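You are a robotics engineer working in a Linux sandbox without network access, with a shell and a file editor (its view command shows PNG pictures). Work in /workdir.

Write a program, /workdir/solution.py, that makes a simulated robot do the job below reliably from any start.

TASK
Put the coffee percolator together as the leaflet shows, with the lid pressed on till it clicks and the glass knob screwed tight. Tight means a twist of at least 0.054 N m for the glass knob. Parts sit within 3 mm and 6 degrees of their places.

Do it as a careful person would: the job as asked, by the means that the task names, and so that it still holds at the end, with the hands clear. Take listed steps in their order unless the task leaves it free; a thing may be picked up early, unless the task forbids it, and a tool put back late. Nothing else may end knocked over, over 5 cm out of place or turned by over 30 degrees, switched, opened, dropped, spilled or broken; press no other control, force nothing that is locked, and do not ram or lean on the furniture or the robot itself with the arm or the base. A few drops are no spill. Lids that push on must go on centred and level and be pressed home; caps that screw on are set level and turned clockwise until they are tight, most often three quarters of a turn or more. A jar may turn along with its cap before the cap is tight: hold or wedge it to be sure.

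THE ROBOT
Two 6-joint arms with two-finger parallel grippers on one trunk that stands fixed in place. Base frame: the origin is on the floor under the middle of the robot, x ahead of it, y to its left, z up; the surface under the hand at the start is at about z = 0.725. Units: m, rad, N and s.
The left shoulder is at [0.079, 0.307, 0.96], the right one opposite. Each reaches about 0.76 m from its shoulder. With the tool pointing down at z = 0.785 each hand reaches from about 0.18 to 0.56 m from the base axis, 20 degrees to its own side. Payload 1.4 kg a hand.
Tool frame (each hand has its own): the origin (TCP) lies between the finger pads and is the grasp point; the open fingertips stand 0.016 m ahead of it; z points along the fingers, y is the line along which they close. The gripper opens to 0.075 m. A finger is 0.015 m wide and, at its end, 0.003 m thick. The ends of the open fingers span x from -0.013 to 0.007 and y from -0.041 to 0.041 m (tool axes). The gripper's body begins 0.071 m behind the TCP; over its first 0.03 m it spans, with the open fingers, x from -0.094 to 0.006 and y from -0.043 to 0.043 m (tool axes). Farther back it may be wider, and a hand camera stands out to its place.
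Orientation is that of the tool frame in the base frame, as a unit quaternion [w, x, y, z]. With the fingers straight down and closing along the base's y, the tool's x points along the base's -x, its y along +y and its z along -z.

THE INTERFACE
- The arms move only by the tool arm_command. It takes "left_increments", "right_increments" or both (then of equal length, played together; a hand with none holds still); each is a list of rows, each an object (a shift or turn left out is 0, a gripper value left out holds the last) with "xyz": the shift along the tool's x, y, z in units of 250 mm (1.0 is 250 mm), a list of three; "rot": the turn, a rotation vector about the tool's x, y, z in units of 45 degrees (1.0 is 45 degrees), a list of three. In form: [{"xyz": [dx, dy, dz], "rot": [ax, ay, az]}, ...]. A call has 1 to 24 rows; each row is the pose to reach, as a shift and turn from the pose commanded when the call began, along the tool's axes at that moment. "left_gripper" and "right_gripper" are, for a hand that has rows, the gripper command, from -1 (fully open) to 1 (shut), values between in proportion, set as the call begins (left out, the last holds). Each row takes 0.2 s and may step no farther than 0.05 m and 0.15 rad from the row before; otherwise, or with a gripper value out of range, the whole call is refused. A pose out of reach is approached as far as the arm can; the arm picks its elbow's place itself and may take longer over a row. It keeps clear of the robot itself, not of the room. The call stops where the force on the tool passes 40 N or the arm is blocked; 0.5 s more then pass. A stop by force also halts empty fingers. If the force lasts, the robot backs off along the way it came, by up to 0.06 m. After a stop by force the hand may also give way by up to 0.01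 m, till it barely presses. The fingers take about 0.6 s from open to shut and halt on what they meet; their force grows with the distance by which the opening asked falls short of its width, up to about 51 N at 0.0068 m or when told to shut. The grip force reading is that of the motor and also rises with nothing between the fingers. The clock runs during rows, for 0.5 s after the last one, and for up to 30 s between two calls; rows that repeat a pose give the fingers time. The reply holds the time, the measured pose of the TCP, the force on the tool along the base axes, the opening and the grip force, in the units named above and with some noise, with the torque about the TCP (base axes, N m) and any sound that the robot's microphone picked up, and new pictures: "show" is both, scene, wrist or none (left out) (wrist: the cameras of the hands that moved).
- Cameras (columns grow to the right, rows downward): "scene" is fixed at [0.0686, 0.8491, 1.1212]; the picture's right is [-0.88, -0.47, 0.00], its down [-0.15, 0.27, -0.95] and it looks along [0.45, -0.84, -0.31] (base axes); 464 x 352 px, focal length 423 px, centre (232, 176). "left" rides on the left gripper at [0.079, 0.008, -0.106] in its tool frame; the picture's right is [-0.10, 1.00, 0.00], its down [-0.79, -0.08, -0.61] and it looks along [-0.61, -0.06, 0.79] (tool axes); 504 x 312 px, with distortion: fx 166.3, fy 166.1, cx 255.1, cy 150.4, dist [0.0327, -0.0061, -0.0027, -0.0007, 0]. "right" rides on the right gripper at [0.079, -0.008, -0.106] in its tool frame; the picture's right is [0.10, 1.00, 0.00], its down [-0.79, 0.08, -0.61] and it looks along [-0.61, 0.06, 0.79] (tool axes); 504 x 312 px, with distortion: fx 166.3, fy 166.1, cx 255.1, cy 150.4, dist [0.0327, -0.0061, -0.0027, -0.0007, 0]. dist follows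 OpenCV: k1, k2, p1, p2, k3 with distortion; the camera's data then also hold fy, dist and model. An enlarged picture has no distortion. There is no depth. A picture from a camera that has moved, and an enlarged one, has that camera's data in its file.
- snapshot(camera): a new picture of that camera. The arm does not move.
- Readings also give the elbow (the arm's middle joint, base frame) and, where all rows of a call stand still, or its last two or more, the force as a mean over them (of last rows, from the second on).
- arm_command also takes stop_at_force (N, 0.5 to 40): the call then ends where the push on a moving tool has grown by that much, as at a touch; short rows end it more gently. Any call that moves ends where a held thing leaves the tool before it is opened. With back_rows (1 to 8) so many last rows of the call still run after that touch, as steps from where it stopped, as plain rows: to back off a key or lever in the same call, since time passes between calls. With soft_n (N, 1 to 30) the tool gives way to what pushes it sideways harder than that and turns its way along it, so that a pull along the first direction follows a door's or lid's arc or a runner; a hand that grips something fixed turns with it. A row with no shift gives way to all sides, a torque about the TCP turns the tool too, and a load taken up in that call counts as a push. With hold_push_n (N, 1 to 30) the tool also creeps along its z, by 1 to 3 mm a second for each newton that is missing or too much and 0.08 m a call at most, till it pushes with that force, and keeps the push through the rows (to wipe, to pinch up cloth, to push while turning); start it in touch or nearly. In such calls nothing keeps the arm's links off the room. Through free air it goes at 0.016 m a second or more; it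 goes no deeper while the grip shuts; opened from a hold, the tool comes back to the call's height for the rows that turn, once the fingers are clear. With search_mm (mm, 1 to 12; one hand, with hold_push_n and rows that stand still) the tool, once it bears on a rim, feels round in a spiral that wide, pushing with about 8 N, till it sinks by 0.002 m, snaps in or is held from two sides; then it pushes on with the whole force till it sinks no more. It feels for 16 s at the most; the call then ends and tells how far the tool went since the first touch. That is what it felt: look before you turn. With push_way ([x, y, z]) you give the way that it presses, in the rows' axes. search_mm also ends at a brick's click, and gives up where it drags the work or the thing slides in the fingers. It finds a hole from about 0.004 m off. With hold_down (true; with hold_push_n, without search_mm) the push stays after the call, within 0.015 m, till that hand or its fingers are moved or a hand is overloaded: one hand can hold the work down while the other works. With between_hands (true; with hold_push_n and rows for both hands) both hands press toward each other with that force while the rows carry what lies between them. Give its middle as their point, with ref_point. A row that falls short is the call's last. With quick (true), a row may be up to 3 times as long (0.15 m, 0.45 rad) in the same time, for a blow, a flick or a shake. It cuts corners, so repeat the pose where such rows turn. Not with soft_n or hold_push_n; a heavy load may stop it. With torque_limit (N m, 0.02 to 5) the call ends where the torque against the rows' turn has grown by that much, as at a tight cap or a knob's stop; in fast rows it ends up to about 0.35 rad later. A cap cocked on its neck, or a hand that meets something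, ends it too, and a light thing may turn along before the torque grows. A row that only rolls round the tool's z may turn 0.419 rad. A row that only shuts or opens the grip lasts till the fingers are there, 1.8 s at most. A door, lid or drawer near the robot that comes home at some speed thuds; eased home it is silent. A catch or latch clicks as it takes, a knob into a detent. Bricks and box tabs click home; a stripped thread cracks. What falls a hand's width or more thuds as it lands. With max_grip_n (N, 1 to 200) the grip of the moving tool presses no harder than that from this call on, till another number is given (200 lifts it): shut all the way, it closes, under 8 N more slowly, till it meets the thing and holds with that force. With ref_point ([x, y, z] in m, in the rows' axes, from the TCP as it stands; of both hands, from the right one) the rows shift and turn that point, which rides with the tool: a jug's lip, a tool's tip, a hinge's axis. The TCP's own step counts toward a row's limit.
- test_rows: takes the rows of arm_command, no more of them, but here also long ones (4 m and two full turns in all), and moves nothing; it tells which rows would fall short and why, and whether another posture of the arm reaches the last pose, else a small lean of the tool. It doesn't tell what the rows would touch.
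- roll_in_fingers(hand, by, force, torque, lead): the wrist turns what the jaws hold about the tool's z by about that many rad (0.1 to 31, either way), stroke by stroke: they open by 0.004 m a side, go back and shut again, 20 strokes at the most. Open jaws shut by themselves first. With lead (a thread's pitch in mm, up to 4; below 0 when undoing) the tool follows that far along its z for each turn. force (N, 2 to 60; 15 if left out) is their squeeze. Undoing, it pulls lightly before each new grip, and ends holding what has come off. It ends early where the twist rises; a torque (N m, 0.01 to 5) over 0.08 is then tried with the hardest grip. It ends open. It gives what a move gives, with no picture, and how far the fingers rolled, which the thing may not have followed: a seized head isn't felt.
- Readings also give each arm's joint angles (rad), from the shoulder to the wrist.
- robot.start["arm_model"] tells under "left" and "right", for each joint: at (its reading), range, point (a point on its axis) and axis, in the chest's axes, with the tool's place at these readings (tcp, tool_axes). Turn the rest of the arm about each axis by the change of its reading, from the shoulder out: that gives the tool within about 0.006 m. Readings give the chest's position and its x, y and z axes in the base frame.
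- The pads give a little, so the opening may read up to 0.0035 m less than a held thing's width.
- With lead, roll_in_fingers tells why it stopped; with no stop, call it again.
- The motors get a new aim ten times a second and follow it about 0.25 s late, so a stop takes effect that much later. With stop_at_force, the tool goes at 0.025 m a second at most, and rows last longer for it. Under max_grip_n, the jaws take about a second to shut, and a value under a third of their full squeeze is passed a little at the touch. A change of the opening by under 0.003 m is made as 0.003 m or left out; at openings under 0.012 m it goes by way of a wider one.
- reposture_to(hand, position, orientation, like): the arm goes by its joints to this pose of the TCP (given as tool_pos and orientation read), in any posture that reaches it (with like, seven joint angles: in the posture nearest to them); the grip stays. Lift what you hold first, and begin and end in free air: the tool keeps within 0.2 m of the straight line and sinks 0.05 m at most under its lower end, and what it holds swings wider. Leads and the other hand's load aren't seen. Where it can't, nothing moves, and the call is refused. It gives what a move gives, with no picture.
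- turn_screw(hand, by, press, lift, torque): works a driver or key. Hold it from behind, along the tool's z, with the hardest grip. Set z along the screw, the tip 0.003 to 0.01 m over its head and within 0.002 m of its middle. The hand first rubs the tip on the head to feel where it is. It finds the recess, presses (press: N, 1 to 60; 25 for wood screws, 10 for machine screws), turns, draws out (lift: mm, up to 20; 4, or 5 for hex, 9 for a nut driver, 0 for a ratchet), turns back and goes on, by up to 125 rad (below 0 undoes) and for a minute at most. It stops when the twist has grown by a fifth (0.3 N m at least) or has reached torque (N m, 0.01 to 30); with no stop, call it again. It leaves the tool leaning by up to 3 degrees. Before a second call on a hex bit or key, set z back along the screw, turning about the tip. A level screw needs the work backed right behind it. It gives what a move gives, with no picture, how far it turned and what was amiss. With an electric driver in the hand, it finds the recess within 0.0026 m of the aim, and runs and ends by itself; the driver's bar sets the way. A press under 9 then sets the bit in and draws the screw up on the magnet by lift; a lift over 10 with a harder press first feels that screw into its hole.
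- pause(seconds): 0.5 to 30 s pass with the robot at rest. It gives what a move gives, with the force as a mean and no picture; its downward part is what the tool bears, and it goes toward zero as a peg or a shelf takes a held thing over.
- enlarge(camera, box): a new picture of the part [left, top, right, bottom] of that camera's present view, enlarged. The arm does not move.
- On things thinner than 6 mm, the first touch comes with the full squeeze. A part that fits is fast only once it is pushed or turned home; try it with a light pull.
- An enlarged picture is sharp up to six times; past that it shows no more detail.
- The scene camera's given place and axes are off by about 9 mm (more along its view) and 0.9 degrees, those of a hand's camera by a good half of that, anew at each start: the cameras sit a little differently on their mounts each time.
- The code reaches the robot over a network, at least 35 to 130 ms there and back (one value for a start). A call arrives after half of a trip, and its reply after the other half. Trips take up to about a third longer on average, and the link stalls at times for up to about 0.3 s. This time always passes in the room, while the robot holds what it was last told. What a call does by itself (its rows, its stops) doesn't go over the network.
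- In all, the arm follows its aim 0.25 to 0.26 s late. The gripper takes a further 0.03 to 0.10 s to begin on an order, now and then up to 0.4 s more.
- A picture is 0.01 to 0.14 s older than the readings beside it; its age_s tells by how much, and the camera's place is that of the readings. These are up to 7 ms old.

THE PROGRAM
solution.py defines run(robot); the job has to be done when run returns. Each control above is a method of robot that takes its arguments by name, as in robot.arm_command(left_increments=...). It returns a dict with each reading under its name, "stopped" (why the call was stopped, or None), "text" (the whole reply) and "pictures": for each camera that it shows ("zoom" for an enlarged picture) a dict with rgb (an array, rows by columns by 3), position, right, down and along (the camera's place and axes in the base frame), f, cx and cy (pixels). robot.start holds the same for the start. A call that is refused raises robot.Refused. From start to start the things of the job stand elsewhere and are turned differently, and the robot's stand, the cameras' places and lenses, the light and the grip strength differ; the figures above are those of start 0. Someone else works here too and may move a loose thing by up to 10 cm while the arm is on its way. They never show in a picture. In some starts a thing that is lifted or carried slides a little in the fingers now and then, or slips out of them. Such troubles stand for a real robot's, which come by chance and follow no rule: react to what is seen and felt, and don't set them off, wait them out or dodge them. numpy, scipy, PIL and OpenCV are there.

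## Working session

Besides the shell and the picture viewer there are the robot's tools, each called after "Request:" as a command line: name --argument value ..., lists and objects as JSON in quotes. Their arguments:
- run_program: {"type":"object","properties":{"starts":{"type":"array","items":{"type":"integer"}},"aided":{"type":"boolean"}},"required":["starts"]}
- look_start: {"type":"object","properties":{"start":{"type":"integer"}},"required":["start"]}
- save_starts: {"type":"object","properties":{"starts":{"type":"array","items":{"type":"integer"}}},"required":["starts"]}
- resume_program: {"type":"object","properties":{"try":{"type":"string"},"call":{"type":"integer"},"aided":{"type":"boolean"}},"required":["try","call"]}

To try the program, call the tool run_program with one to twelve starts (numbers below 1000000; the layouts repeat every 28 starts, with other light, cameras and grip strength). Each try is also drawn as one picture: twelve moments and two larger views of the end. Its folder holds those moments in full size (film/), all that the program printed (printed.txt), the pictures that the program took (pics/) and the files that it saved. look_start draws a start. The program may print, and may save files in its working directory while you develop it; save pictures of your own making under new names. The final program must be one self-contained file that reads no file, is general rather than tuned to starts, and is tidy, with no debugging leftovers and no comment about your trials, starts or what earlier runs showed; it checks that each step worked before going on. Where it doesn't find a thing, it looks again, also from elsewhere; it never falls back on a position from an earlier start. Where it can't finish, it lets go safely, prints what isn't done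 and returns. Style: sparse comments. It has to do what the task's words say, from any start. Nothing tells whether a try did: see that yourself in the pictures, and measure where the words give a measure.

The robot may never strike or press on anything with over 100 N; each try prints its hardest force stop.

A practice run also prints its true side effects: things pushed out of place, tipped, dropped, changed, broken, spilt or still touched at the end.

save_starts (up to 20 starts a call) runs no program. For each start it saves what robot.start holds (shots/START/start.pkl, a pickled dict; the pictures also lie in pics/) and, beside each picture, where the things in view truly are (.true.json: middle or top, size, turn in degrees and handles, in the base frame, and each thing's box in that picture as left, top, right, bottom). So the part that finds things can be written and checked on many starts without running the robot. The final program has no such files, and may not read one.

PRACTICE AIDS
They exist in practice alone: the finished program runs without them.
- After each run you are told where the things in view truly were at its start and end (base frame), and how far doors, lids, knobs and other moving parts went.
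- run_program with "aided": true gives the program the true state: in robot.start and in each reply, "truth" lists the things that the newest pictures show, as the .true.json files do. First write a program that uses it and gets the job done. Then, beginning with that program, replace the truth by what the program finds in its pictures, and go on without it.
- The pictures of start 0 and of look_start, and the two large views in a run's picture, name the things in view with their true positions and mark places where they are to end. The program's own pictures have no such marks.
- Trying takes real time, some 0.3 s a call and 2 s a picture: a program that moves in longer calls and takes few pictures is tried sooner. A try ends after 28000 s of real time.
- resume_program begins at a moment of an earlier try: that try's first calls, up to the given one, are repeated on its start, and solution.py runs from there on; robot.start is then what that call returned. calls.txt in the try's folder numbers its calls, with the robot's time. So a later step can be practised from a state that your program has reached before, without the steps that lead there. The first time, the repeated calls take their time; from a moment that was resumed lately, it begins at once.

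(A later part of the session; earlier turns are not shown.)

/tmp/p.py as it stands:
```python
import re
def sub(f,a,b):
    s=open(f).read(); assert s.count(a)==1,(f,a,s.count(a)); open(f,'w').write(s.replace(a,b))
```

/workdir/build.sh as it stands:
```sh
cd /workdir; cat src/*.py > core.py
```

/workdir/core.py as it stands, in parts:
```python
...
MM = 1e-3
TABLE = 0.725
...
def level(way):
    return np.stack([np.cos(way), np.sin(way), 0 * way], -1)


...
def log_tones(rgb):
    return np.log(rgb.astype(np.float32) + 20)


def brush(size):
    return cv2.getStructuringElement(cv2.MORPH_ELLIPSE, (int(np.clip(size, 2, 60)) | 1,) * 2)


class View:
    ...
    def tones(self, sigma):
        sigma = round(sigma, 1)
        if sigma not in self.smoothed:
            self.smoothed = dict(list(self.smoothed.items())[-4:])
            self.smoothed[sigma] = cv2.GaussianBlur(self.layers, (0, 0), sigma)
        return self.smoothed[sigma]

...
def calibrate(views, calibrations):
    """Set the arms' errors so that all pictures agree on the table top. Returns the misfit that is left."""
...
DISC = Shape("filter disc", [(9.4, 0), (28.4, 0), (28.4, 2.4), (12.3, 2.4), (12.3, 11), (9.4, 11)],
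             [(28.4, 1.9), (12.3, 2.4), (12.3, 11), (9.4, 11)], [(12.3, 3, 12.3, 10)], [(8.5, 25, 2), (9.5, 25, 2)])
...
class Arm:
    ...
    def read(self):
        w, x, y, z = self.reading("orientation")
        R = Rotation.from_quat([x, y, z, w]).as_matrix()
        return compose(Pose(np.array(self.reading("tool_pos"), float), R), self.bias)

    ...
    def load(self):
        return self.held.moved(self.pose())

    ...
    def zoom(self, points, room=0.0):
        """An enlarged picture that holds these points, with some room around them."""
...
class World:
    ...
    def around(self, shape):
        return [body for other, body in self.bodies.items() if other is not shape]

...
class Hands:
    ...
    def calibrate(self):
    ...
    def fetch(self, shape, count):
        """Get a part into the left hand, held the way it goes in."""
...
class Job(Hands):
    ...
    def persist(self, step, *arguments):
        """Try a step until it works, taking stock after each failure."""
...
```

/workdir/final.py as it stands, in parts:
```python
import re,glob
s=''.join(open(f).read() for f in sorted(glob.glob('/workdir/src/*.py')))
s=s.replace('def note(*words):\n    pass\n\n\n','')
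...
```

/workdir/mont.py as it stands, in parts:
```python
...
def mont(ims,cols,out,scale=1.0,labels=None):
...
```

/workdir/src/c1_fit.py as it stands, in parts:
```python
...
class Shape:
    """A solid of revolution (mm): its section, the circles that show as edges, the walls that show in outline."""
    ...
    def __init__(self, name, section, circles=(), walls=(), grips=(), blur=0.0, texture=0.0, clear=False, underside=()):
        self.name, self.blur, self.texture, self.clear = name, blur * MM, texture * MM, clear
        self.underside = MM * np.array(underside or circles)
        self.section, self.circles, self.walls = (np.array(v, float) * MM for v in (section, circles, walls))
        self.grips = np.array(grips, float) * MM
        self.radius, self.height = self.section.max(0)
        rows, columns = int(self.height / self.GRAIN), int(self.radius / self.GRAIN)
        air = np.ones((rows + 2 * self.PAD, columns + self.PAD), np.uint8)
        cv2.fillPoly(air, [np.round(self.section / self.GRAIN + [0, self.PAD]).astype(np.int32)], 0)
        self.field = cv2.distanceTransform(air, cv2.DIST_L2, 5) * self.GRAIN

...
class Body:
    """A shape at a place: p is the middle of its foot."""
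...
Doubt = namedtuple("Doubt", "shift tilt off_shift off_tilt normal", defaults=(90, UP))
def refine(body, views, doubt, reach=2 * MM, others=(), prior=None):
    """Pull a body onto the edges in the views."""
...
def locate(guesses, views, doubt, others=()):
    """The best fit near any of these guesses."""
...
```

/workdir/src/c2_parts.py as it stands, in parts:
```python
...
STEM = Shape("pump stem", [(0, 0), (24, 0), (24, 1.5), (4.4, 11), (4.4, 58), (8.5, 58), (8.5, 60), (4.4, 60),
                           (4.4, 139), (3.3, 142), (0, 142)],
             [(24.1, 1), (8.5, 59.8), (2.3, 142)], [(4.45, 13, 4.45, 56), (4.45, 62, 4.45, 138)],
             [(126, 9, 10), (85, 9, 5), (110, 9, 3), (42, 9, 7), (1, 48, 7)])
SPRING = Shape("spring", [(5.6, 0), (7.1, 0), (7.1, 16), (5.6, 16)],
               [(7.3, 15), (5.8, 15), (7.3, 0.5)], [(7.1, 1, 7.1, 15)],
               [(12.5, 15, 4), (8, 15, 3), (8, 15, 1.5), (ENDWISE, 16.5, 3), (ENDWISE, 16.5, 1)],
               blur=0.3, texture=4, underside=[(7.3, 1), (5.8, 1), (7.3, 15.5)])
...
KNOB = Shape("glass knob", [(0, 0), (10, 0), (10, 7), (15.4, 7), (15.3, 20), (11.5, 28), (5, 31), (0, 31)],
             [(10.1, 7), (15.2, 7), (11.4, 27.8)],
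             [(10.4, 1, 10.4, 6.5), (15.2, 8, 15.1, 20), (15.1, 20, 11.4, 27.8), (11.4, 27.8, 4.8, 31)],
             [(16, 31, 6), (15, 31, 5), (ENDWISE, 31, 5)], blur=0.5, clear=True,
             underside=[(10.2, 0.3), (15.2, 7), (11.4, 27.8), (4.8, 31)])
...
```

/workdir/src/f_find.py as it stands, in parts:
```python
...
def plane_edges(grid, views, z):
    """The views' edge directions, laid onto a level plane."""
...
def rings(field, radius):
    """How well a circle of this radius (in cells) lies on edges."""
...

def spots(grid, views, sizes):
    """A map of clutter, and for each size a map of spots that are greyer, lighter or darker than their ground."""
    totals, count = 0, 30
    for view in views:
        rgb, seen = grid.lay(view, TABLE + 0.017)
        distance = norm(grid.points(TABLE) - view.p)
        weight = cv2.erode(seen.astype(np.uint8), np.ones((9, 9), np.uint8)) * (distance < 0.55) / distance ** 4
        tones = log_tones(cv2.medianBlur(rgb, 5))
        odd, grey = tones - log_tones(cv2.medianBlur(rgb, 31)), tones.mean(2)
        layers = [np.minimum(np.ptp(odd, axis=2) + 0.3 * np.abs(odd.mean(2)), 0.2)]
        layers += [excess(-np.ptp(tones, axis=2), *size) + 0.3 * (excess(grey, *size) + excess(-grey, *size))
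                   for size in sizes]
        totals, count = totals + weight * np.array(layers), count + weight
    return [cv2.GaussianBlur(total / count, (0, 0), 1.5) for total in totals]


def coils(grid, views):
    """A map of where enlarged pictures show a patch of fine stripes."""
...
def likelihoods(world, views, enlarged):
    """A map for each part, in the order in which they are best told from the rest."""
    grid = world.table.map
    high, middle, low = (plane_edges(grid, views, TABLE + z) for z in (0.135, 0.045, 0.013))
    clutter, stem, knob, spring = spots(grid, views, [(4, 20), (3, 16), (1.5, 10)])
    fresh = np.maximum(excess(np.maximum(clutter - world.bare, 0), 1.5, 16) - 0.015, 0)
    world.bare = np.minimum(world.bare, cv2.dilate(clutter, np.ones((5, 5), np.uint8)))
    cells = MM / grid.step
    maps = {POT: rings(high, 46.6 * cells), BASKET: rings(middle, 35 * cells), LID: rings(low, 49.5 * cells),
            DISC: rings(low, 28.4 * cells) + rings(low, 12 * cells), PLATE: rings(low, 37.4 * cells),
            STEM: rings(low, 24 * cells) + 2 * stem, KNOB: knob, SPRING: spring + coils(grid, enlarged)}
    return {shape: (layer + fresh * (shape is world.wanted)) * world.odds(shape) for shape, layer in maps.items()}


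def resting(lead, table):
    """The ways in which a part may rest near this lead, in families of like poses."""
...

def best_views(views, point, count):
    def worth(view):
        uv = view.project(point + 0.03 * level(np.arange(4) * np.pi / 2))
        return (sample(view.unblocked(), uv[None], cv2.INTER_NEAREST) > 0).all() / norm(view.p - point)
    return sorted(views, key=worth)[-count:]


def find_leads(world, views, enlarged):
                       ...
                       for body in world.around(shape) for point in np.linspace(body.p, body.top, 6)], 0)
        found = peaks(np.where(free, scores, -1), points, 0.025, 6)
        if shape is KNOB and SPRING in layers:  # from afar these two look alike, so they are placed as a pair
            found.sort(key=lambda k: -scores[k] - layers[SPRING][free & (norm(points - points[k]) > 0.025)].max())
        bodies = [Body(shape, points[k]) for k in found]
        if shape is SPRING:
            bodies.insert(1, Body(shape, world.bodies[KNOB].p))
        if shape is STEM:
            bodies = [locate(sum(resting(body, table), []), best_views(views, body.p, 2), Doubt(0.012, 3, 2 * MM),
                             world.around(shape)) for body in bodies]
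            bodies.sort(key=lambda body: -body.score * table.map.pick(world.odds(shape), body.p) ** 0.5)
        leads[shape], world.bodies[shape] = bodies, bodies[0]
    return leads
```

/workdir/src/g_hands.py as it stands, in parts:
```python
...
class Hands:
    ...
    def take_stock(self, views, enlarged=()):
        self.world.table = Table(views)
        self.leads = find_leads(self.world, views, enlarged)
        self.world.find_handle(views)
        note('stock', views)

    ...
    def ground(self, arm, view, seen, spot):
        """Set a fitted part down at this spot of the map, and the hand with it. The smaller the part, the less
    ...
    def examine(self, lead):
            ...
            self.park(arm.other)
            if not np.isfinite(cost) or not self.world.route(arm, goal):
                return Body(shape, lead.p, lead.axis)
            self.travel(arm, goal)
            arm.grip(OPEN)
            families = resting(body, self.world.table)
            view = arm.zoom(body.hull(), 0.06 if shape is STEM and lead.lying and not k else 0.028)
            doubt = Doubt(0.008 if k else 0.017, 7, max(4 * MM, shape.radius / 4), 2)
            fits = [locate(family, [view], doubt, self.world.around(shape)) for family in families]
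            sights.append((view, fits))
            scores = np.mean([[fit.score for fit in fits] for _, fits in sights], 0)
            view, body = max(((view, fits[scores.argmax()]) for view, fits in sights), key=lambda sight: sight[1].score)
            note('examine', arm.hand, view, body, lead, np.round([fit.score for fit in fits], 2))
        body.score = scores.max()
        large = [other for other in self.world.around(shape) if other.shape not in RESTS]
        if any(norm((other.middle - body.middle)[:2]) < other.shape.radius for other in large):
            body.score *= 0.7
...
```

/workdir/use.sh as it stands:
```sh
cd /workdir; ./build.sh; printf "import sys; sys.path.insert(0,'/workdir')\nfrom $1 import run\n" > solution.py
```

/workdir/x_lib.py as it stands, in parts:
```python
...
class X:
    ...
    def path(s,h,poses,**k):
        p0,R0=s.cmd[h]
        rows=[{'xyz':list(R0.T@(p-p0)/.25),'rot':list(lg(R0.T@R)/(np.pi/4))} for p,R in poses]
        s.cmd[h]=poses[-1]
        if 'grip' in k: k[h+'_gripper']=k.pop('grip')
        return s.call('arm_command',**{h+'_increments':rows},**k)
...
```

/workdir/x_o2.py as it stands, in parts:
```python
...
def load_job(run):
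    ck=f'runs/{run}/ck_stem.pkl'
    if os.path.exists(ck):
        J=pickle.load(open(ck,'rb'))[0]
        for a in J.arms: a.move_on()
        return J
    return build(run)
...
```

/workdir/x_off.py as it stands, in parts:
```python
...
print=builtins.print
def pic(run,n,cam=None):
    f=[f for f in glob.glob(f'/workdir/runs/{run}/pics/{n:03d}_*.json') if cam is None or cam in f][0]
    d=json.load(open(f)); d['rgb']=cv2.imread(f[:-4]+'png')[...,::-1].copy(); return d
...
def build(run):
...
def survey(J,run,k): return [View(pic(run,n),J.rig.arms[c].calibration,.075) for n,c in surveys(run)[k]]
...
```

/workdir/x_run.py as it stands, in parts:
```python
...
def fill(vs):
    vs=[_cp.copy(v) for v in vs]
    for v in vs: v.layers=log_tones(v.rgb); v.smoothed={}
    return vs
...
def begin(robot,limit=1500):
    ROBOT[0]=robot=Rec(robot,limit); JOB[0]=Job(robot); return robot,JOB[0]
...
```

View /tmp/a.png

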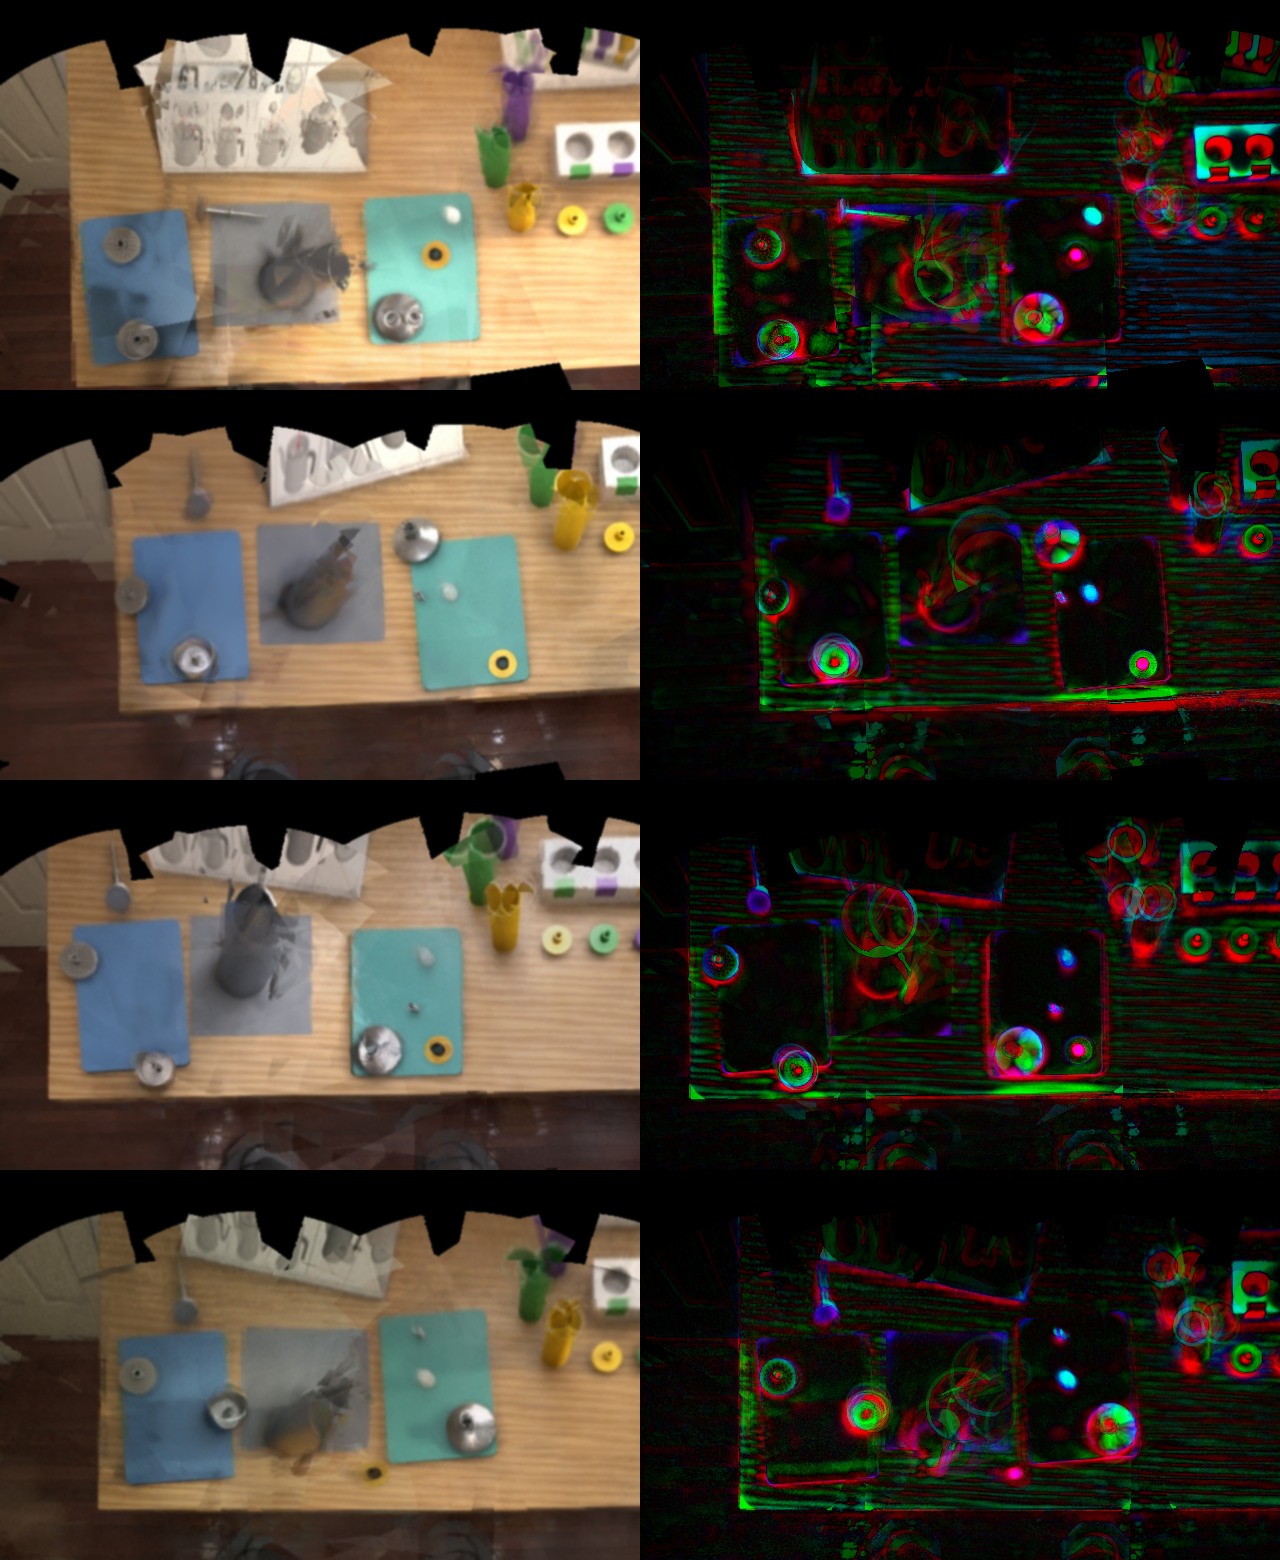

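```bash
cd /workdir; export OMP_NUM_THREADS=1; cat > /tmp/e2.py <<'E'
import sys,os; sys.path.insert(0,'/tmp'); os.chdir('/workdir/src')
from p import sub
sub('c2_parts.py','SPRING = Shape("spring"','STEM_BASE = Shape("base", STEM.section / MM, STEM.circles[:1] / MM)\nSPRING = Shape("spring"')
sub('c1_fit.py',"np.array(underside or circles)","np.array(underside if len(underside) else circles)") if 0 else None
sub('f_find.py','''def spots(grid, views, sizes):
    """A map of clutter, and for each size a map of spots that are greyer, lighter or darker than their ground."""
''','''def rods(layer):
    """How well a thin straight bar that begins at each place shows in this layer."""
    thin, best = cv2.morphologyEx(layer, cv2.MORPH_TOPHAT, brush(9)), 0
    for way in level(np.radians(np.arange(0, 360, 5)))[:, :2]:
        bar = cv2.line(np.zeros((133, 133)), *(tuple(round(66 + v) for v in r * way) for r in (4, 64)), 1)
        best = np.maximum(best, cv2.filter2D(thin, -1, bar / bar.sum()))
    return best


def spots(grid, views, sizes):
    """Maps of clutter and of gleams, and for each size one of spots greyer, lighter or darker than their ground."""
''')
sub('f_find.py','''        odd, grey = tones - log_tones(cv2.medianBlur(rgb, 31)), tones.mean(2)
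        layers = [np.minimum(np.ptp(odd, axis=2) + 0.3 * np.abs(odd.mean(2)), 0.2)]
''','''        sharp, ground, grey = log_tones(rgb), log_tones(cv2.medianBlur(rgb, 31)), tones.mean(2)
        layers = [np.minimum(np.ptp(tones - ground, axis=2) + 0.3 * np.abs(grey - ground.mean(2)), 0.2),
                  np.clip(np.ptp(ground, axis=2) - np.ptp(sharp, axis=2), 0, 0.3) + np.clip((sharp - ground)[..., 2], 0, 0.3)]
''')
sub('f_find.py',"clutter, stem, knob, spring =","clutter, gleams, stem, knob, spring =")
sub('f_find.py',"STEM: rings(low, 24 * cells) + 2 * stem, KNOB: knob, SPRING: spring + coils(grid, enlarged)}","STEM: rings(low, 24 * cells) + 2 * stem + 3 * rods(gleams.astype(np.float32)), KNOB: knob,\n            SPRING: spring + coils(grid, enlarged)}")
sub('f_find.py','''def best_views(''','''def fit_resting(family, views, doubt, others):
    """The best fit among these poses. Any pair of lines looks like a stem's rod, so its base must show as well."""
    body = locate(family, views, doubt, others)
    if body.shape is STEM and body.lying:
        base = refine(Body(STEM_BASE, body.p, body.axis), views, Doubt(MM, 1, MM), 1.5 * MM, others)
        body.base = base.score
        body.score *= min(0.55 + base.score, 1)
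    return body


def best_views(''')
sub('f_find.py','''[locate(sum(resting(body, table), []), best_views(views, body.p, 2), Doubt(0.012, 3, 2 * MM),
                             world.around(shape)) for body in bodies]''','''[fit_resting(sum(resting(body, table), []), best_views(views, body.p, 2),
                                  Doubt(0.014, 3, 2 * MM), world.around(shape)) for body in bodies]''')
sub('g_hands.py',"fits = [locate(family,","fits = [fit_resting(family,")
E
python3 /tmp/e2.py; sed -i 's/np.array(underside or circles)/np.array(underside or circles)/' src/c1_fit.py; ./build.sh
cat > x_o3.py <<'E'
from x_o2 import *
for a in sys.argv[1:]:
    run,k=a.split(':'); J=load_job(run); W=J.world; W.fitted=[]; W.missed=[]; vs=survey(J,run,int(k)); t=time.time()
    if k=='0': W.bare=np.float32(1)
    J.take_stock(vs); print(a,'%.0fs'%(time.time()-t),*[f'| {b.p[:2].round(3)} t{b.tilt:.0f} {b.score:.2f} b{getattr(b,"base",0):.2f}' for b in J.leads[STEM]],flush=True)
E
cat > x_o4.py <<'E'
from x_o2 import *
run='038_start23'; J=build(run); W=J.world
for n in (55,68,72,121,196,210,213,216,220):
    p=pic(run,n); hand='left' if p['position'][1]>0.05 else 'right'
    v=zoom(J,run,n,hand)
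    l=Body(STEM,{196:[.497,.305,TABLE],210:[.497,.305,TABLE],213:[.497,.305,TABLE],216:[.599,.012,TABLE],220:[.599,.012,TABLE]}.get(n,[.565,.378,TABLE]))
    f=fit_resting(resting(l,W.table)[1],[v],Doubt(.017,7,6*MM,2),W.around(STEM)); print(n,round(f.score,2),round(f.base,2),flush=True)
for r in sorted(glob.glob('runs/0[23]*/views.pkl')):
    if r.split('/')[1] not in '023_start1 023_start12 023_start4 027_start29 027_start32 027_start40 029_start57 030_start60 030_start68 032_start85 032_start88 032_start96'.split(): continue
    f=open(r,'rb')
    for _ in range(8):
        try: e=pickle.load(f)
        except Exception: break
        if e[2]=='examine' and e[5].shape.name==STEM.name and e[5].lying:
            b=e[5]; base=refine(Body(STEM_BASE,b.p,b.axis),fill(e[4]),Doubt(MM,1,MM),1.5*MM); print(r[5:-10],e[0],round(b.score,2),round(base.score,2),flush=True)
E
(timeout 150 python3 x_o3.py 038_start23:0 038_start23:1 038_start23:2 032_start85:0 032_start88:0 032_start96:0 038_start22:0 > /tmp/o1.txt 2>&1 & timeout 150 python3 x_o4.py > /tmp/o2.txt 2>&1; wait); cat /tmp/o1.txt /tmp/o2.txt
```

```text
038_start23:0 30s | [0.513 0.327] t100 0.55 b0.62 | [0.491 0.545] t103 0.51 b0.45 | [0.227 0.36 ] t102 0.48 b0.41 | [0.516 0.381] t99 0.43 b0.33 | [ 0.509 -0.189] t98 0.37 b0.48 | [ 0.254 -0.251] t99 0.26 b0.18
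038_start23:1 30s | [0.225 0.314] t96 0.66 b0.58 | [0.499 0.546] t94 0.45 b0.34 | [0.517 0.373] t98 0.35 b0.11 | [ 0.527 -0.205] t97 0.32 b0.29 | [0.175 0.159] t97 0.30 b0.24 | [ 0.3  -0.24] t98 0.25 b0.05
038_start23:2 31s | [0.517 0.323] t100 0.54 b0.63 | [0.515 0.376] t98 0.46 b0.30 | [0.429 0.33 ] t102 0.33 b0.38 | [0.494 0.17 ] t97 0.31 b0.12 | [0.498 0.194] t95 0.30 b0.11 | [ 0.532 -0.172] t101 0.28 b0.22
032_start85:0 35s | [0.694 0.323] t94 0.54 b0.72 | [0.346 0.477] t101 0.47 b0.45 | [0.406 0.226] t101 0.38 b0.36 | [0.444 0.478] t100 0.34 b0.28 | [ 0.536 -0.196] t97 0.33 b0.40 | [0.419 0.443] t101 0.33 b0.33
55 0.35 0.15
68 0.54 0.33
72 0.53 0.32
121 0.5 0.28
196 0.64 0.67
210 0.64 0.63
213 0.87 0.8
216 0.74 0.49
220 0.6 0.41
027_start29 2 0.79 0.7
027_start29 3 0.79 0.83
027_start29 8 0.88 0.87
027_start29 9 0.88 0.87
027_start32 2 0.67 0.6
027_start32 3 0.67 0.6
027_start32 8 0.81 0.95
027_start32 9 0.81 0.95
027_start40 2 0.84 0.74
027_start40 3 0.84 0.74
027_start40 8 0.68 0.63
027_start40 9 0.92 0.84
029_start57 2 0.75 0.71
029_start57 3 0.79 0.79
029_start57 8 0.81 0.82
029_start57 9 0.81 0.82
030_start60 2 0.74 0.76
030_start60 3 0.74 0.76
030_start60 8 0.77 0.92
030_start60 9 0.77 0.92
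030_start68 2 0.83 0.64
030_start68 3 0.83 0.64
030_start68 8 0.81 0.93
030_start68 9 0.83 0.94
032_start85 2 0.76 0.67
032_start85 3 0.76 0.67
032_start85 8 0.84 0.86
032_start85 9 0.84 0.86
032_start88 2 0.78 0.8
032_start88 3 0.78 0.8
032_start88 8 0.57 0.0
032_start88 9 0.84 0.64
032_start96 2 0.9 0.83
032_start96 3 0.9 0.83
032_start96 8 0.84 0.9
032_start96 9 0.86 0.77
```

```bash
cd /workdir; export OMP_NUM_THREADS=1; sed -i 's/body.score \*= min(0.55 + base.score, 1)/body.score *= np.clip(base.score \/ 0.65, 0.5, 1)/' src/f_find.py; ./build.sh; cat > x_o5.py <<'E'
from x_o2 import *
for a in sys.argv[1:]:
    run,k=a.split(':'); J=load_job(run); vs=survey(J,run,int(k)); g=J.world.table.map; t=time.time()
    c,gl,st=spots(g,vs,[(4,20)]); t1=time.time(); low=plane_edges(g,vs,TABLE+.013); r=rods(gl.astype(np.float32)); print(t1-t,time.time()-t1)
    pickle.dump((gl,rings(low,12)+2*st,J.world.odds(STEM)*J.world.table.top),open(f'/tmp/gl_{a}.pkl','wb'))
E
(timeout 150 python3 x_o5.py 038_start23:0 038_start23:1 038_start23:3 & timeout 150 python3 x_o5.py 032_start85:0 032_start96:0 038_start22:0; wait)
cat > x_o6.py <<'E'
from x_off import *
def rods2(layer):
    thin, best = np.minimum(cv2.morphologyEx(layer, cv2.MORPH_TOPHAT, brush(9)),.15), 0
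    for way in level(np.radians(np.arange(0, 360, 6)))[:, :2]:
        bars=[cv2.line(np.zeros((133, 133)), *(tuple(round(66 + v) for v in r * way) for r in ends), 1) for ends in ((4,24),(24,44),(44,64))]
        best = np.maximum(best, np.min([cv2.filter2D(thin, -1, bar / bar.sum()) for bar in bars],0))
    return best
ims=[]
for f in sorted(glob.glob('/tmp/gl_*.pkl')):
    gl,old,odds=pickle.load(open(f,'rb')); gl=gl.astype(np.float32); t=time.time(); r=rods2(gl); print(time.time()-t)
    for m in (gl*700,old*odds*500,3*r*odds*500): ims.append(np.clip(m,0,255).astype(np.uint8)[::-1,::-1,None].repeat(3,2)[30:,:500])
mont(ims,3,'/tmp/a.png',.75)
E
timeout 100 python3 x_o6.py
```

```text
2.716500759124756 1.7852988243103027
2.6500823497772217 1.9167273044586182
2.812847137451172 1.9996352195739746
2.920891761779785 1.9260828495025635
2.726226329803467 2.038080930709839
2.7903053760528564 1.9776897430419922
2.9060466289520264
3.0083556175231934
2.6394166946411133
2.8867297172546387
2.747068166732788
2.9105477333068848
```

View /tmp/a.png

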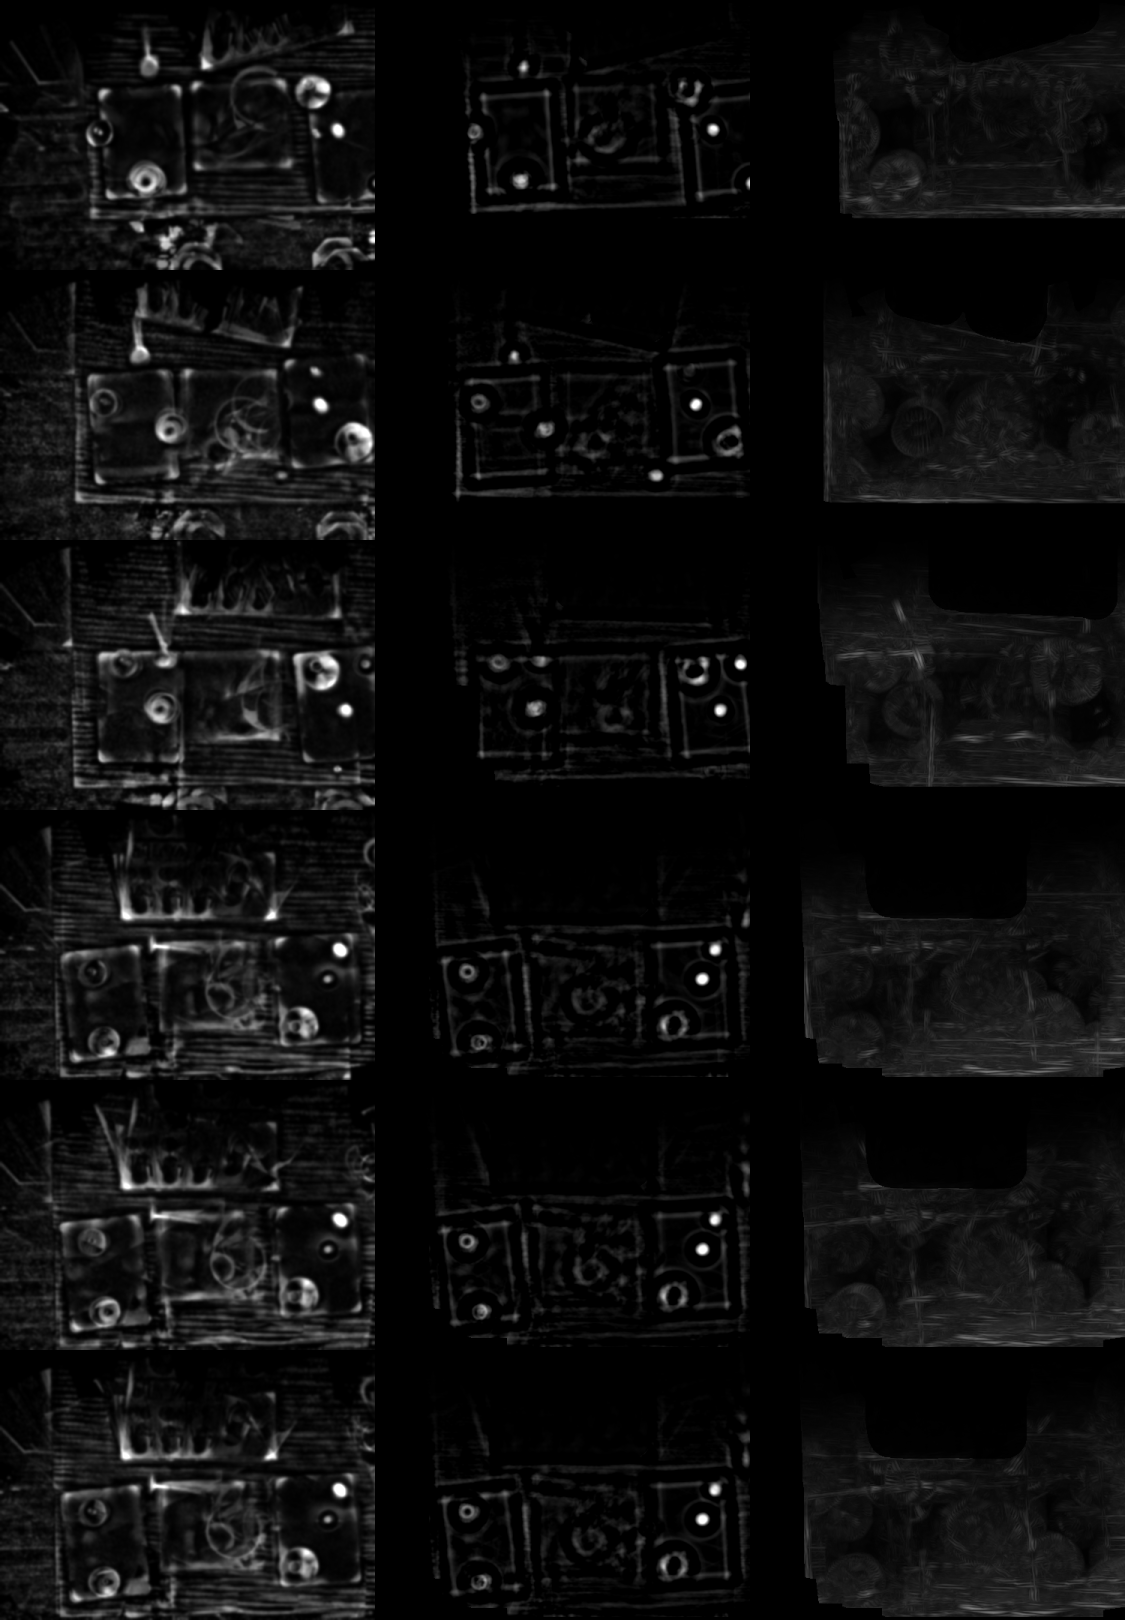

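```bash
cd /workdir; export OMP_NUM_THREADS=1; cat > /tmp/e3.py <<'E'
import sys,os,re; sys.path.insert(0,'/tmp'); os.chdir('/workdir/src')
from p import sub
s=open('f_find.py').read(); a=s.index('def rods('); b=s.index('def spots('); open('f_find.py','w').write(s[:a]+s[b:])
sub('f_find.py',"STEM: rings(low, 24 * cells) + 2 * stem + 3 * rods(gleams.astype(np.float32)), KNOB: knob,\n            SPRING: spring + coils(grid, enlarged)}","STEM: rings(low, 24 * cells) + 2 * stem + 1.2 * gleams, KNOB: knob, SPRING: spring + coils(grid, enlarged)}")
sub('f_find.py','''        layers = [np.minimum(np.ptp(tones - ground, axis=2) + 0.3 * np.abs(grey - ground.mean(2)), 0.2),
                  np.clip(np.ptp(ground, axis=2) - np.ptp(sharp, axis=2), 0, 0.3) + np.clip((sharp - ground)[..., 2], 0, 0.3)]
''','''        gleams = np.clip([np.ptp(ground, axis=2) - np.ptp(sharp, axis=2), (sharp - ground)[..., 2]], 0, 0.3).sum(0)
        layers = [np.minimum(np.ptp(tones - ground, axis=2) + 0.3 * np.abs(grey - ground.mean(2)), 0.2), gleams]
''')
E
python3 /tmp/e3.py; ./build.sh
(timeout 150 python3 x_o3.py 038_start23:0 038_start23:1 038_start23:3 038_start17:0 > /tmp/o1.txt 2>&1 & timeout 150 python3 x_o3.py 032_start85:0 032_start88:0 032_start96:0 038_start22:0 > /tmp/o2.txt 2>&1; wait); cat /tmp/o1.txt /tmp/o2.txt
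```

```text
038_start23:0 36s | [0.513 0.327] t100 0.51 b0.60 | [0.227 0.36 ] t103 0.33 b0.41 | [0.589 0.381] t99 0.34 b0.35 | [ 0.51  -0.189] t97 0.28 b0.49 | [ 0.616 -0.026] t99 0.25 b0.27 | [0.53 0.28] t100 0.22 b0.31
038_start23:1 36s | [0.278 0.299] t97 0.40 b0.48 | [0.509 0.309] t98 0.35 b0.41 | [0.592 0.381] t98 0.31 b0.29 | [0.499 0.546] t94 0.28 b0.37 | [0.212 0.506] t99 0.20 b0.13 | [ 0.527 -0.206] t98 0.19 b0.29
038_start23:3 36s | [0.226 0.367] t99 0.37 b0.44 | [0.507 0.312] t100 0.35 b0.42 | [0.179 0.368] t97 0.33 b0.00 | [0.591 0.381] t99 0.32 b0.34 | [ 0.581 -0.011] t99 0.22 b0.07 | [ 0.526 -0.206] t98 0.20 b0.31
038_start17:0 35s | [0.554 0.335] t1 0.86 b0.00 | [0.546 0.445] t97 0.32 b0.45 | [0.61  0.258] t95 0.32 b0.37 | [ 0.516 -0.145] t99 0.30 b0.44 | [ 0.245 -0.065] t97 0.27 b0.41 | [0.25 0.24] t97 0.23 b0.34
032_start85:0 37s | [0.694 0.323] t94 0.55 b0.72 | [0.696 0.321] t98 0.49 b0.60 | [ 0.498 -0.116] t101 0.36 b0.55 | [0.693 0.19 ] t99 0.32 b0.39 | [0.3   0.475] t96 0.24 b0.24 | [ 0.53  -0.195] t96 0.18 b0.30
032_start88:0 36s | [0.683 0.478] t99 0.61 b0.74 | [ 0.346 -0.19 ] t100 0.26 b0.19 | [0.631 0.547] t102 0.24 b0.12 | [0.305 0.595] t97 0.25 b0.29 | [ 0.482 -0.103] t99 0.19 b0.38 | [ 0.604 -0.144] t99 0.14 b0.25
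032_start96:0 36s | [0.645 0.347] t99 0.67 b0.68 | [0.269 0.513] t101 0.28 b0.37 | [0.593 0.486] t100 0.25 b0.38 | [0.32 0.24] t97 0.20 b0.13 | [ 0.63  -0.119] t95 0.18 b0.27 | [ 0.53 -0.14] t96 0.12 b0.39
038_start22:0 35s | [0.569 0.272] t2 0.57 b0.00 | [ 0.286 -0.194] t99 0.30 b0.40 | [0.557 0.456] t99 0.22 b0.31 | [ 0.554 -0.068] t98 0.22 b0.24 | [0.228 0.264] t102 0.19 b0.18 | [ 0.433 -0.211] t99 0.16 b0.29
```

```bash
cd /workdir; sed -i '/body.base = base.score/d' src/f_find.py; cat > x_q13.py <<'E'
from x_run import *
from core import *
from x_run import print
def run(robot):
    shape={'17':KNOB,'20':DISC,'22':SPRING,'23':STEM}[os.getcwd()[-2:]]
    robot,J=begin(robot,420)
    try:
        J.calibrate(); J.persist(lambda a: J.fetch(shape,1+a)); builtins.print('held',robot.n)
    except BaseException as e: print(traceback.format_exc()); builtins.print('FAILED',repr(e)[:150])
E
./use.sh x_q13
```

```text
(no output)
```

Request:
run_program --starts '[17,20,22,23]' --aided true

```text
start 17: the program ran to its end; ended at 169 s after 77 calls; force stops 0; side effects: perc knob is still touched; picture: runs/040_start17/film.png
truly, at the start (base frame, m): percolator pot middle [0.477, 0.122, 0.792], turned -36.0 degrees; pump stem middle [0.56, 0.376, 0.804], turned 149.0 degrees; basket spring middle [0.438, -0.277, 0.732], turned -180.0 degrees; grounds basket middle [0.321, 0.357, 0.753], turned -9.0 degrees; filter disc middle [0.275, -0.109, 0.738], turned -103.0 degrees; spreader plate middle [0.435, 0.462, 0.742], turned 79.0 degrees; percolator lid middle [0.451, -0.097, 0.749], turned -167.0 degrees; glass knob middle [0.544, -0.154, 0.748], turned 81.0 degrees; teal prep board middle [0.402, -0.153, 0.729], turned -91.0 degrees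; blue prep board middle [0.415, 0.375, 0.729], turned -84.0 degrees; yellow beaker middle [0.535, -0.4, 0.769], turned -90.0 degrees; green beaker middle [0.63, -0.355, 0.769], turned -90.0 degrees
truly, at the end (base frame, m): percolator pot middle [0.477, 0.122, 0.792], turned -36.0 degrees; pump stem middle [0.56, 0.376, 0.804], turned 149.0 degrees; basket spring middle [0.438, -0.277, 0.732], turned -180.0 degrees; grounds basket middle [0.321, 0.357, 0.753], turned -9.0 degrees; filter disc middle [0.275, -0.109, 0.738], turned -103.0 degrees; spreader plate middle [0.435, 0.462, 0.742], turned 79.0 degrees; percolator lid middle [0.451, -0.097, 0.749], turned -167.0 degrees; glass knob middle [0.362, 0.028, 0.777], turned 111.0 degrees; teal prep board middle [0.402, -0.153, 0.729], turned -91.0 degrees; yellow beaker middle [0.535, -0.4, 0.769], turned -90.0 degrees; yellow beaker lid middle [0.525, -0.505, 0.735], turned -90.0 degrees; blue prep board middle [0.415, 0.375, 0.729], turned -84.0 degrees; green beaker middle [0.63, -0.355, 0.769], turned -90.0 degrees; green beaker lid middle [0.525, -0.6, 0.735], turned -90.0 degrees; percolator leaflet middle [0.764, 0.119, 0.858], turned -77.0 degrees; purple beaker middle [0.725, -0.4, 0.769], turned -90.0 degrees
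held 77

start 20: the program ran to its end; ended at 148 s after 80 calls; force stops 0; side effects: perc filter is still touched; picture: runs/040_start20/film.png
truly, at the start (base frame, m): percolator pot middle [0.455, 0.105, 0.792], turned 174.0 degrees; pump stem middle [0.434, 0.363, 0.804], turned -90.0 degrees; basket spring middle [0.345, -0.045, 0.741], turned 171.0 degrees; grounds basket middle [0.28, 0.315, 0.753], turned -87.0 degrees; filter disc middle [0.22, -0.035, 0.735], turned -79.0 degrees; spreader plate middle [0.496, 0.466, 0.742], turned -46.0 degrees; percolator lid middle [0.516, -0.237, 0.748], turned 168.0 degrees; glass knob middle [0.273, -0.205, 0.748], turned -98.0 degrees; teal prep board middle [0.399, -0.13, 0.729], turned -81.0 degrees; blue prep board middle [0.394, 0.38, 0.729], turned -96.0 degrees; yellow beaker middle [0.485, -0.4, 0.769], turned -90.0 degrees; green beaker middle [0.58, -0.355, 0.769], turned -90.0 degrees
truly, at the end (base frame, m): percolator pot middle [0.455, 0.105, 0.792], turned 174.0 degrees; pump stem middle [0.434, 0.363, 0.804], turned -90.0 degrees; basket spring middle [0.345, -0.045, 0.741], turned 171.0 degrees; grounds basket middle [0.28, 0.315, 0.753], turned -87.0 degrees; filter disc middle [0.281, 0.048, 0.769], turned -154.0 degrees; spreader plate middle [0.496, 0.466, 0.742], turned -46.0 degrees; percolator lid middle [0.516, -0.237, 0.748], turned 168.0 degrees; glass knob middle [0.273, -0.205, 0.748], turned -98.0 degrees; teal prep board middle [0.399, -0.13, 0.729], turned -81.0 degrees; yellow beaker middle [0.485, -0.4, 0.769], turned -90.0 degrees; yellow beaker lid middle [0.475, -0.505, 0.735], turned -90.0 degrees; blue prep board middle [0.394, 0.38, 0.729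], turned -96.0 degrees; green beaker middle [0.58, -0.355, 0.769], turned -90.0 degrees; green beaker lid middle [0.475, -0.6, 0.735], turned -90.0 degrees; percolator leaflet middle [0.719, 0.14, 0.858], turned -91.0 degrees; purple beaker middle [0.675, -0.4, 0.769], turned -90.0 degrees
held 80

start 22: the program ran to its end; ended at 123 s after 63 calls; force stops 0; side effects: perc spring is still touched; picture: runs/040_start22/film.png
truly, at the start (base frame, m): percolator pot middle [0.403, 0.078, 0.792], turned -147.0 degrees; pump stem middle [0.569, 0.276, 0.804], turned -49.0 degrees; basket spring middle [0.264, -0.178, 0.733], turned -148.0 degrees; grounds basket middle [0.424, 0.288, 0.753], turned -115.0 degrees; filter disc middle [0.547, -0.259, 0.738], turned -146.0 degrees; spreader plate middle [0.553, 0.385, 0.742], turned 122.0 degrees; percolator lid middle [0.528, -0.135, 0.749], turned -25.0 degrees; glass knob middle [0.419, -0.206, 0.748], turned 32.0 degrees; teal prep board middle [0.44, -0.182, 0.729], turned -84.0 degrees; blue prep board middle [0.438, 0.344, 0.729], turned -90.0 degrees; yellow beaker middle [0.535, -0.4, 0.769], turned -90.0 degrees; green beaker middle [0.63, -0.355, 0.769], turned -90.0 degrees; yellow beaker lid middle [0.525, -0.505, 0.735], turned -90.0 degrees
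truly, at the end (base frame, m): percolator pot middle [0.403, 0.078, 0.792], turned -147.0 degrees; pump stem middle [0.569, 0.276, 0.804], turned -49.0 degrees; basket spring middle [0.261, -0.173, 0.771], turned -148.0 degrees; grounds basket middle [0.424, 0.288, 0.753], turned -115.0 degrees; filter disc middle [0.547, -0.259, 0.738], turned -146.0 degrees; spreader plate middle [0.553, 0.385, 0.742], turned 122.0 degrees; percolator lid middle [0.528, -0.135, 0.749], turned -25.0 degrees; glass knob middle [0.419, -0.206, 0.748], turned 32.0 degrees; teal prep board middle [0.44, -0.182, 0.729], turned -84.0 degrees; yellow beaker middle [0.535, -0.4, 0.769], turned -90.0 degrees; yellow beaker lid middle [0.525, -0.505, 0.735], turned -90.0 degrees; green beaker middle [0.63, -0.355, 0.769], turned -90.0 degrees
held 63

start 23: the program ran to its end; ended at 162 s after 75 calls; force stops 0; side effects: perc stem is still touched; picture: runs/040_start23/film.png
truly, at the start (base frame, m): percolator pot middle [0.371, 0.13, 0.792], turned -153.0 degrees; pump stem middle [0.518, 0.238, 0.739], turned 1.0 degrees; basket spring middle [0.403, -0.034, 0.741], turned 117.0 degrees; grounds basket middle [0.265, 0.426, 0.753], turned 11.0 degrees; filter disc middle [0.42, -0.173, 0.738], turned -10.0 degrees; spreader plate middle [0.459, 0.467, 0.742], turned 162.0 degrees; percolator lid middle [0.298, -0.092, 0.749], turned -87.0 degrees; glass knob middle [0.495, -0.213, 0.748], turned 127.0 degrees; teal prep board middle [0.395, -0.142, 0.729], turned -90.0 degrees; yellow beaker middle [0.485, -0.35, 0.769], turned -90.0 degrees; green beaker middle [0.58, -0.305, 0.769], turned -90.0 degrees; blue prep board middle [0.377, 0.436,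 0.729], turned -85.0 degrees; yellow beaker lid middle [0.475, -0.455, 0.735], turned -90.0 degrees
truly, at the end (base frame, m): percolator pot middle [0.37, 0.131, 0.792], turned -152.0 degrees; pump stem middle [0.497, 0.02, 0.833], turned 49.0 degrees; basket spring middle [0.403, -0.034, 0.741], turned 117.0 degrees; grounds basket middle [0.265, 0.426, 0.753], turned 11.0 degrees; filter disc middle [0.42, -0.173, 0.738], turned -10.0 degrees; spreader plate middle [0.459, 0.467, 0.742], turned 162.0 degrees; percolator lid middle [0.298, -0.092, 0.749], turned -87.0 degrees; glass knob middle [0.495, -0.213, 0.748], turned 127.0 degrees; teal prep board middle [0.395, -0.142, 0.729], turned -90.0 degrees; percolator leaflet middle [0.704, 0.169, 0.858], turned -92.0 degrees; yellow beaker middle [0.485, -0.35, 0.769], turned -90.0 degrees; yellow beaker lid middle [0.475, -0.455, 0.735], turned -90.0 degrees; green beaker middle [0.58, -0.305, 0.769], turned -90.0 degrees; green beaker lid middle [0.475, -0.55, 0.735], turned -90.0 degrees; purple beaker lid middle [0.475, -0.645, 0.735], turned -90.0 degrees; purple beaker middle [0.675, -0.35, 0.769], turned -90.0 degrees
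held 75
```

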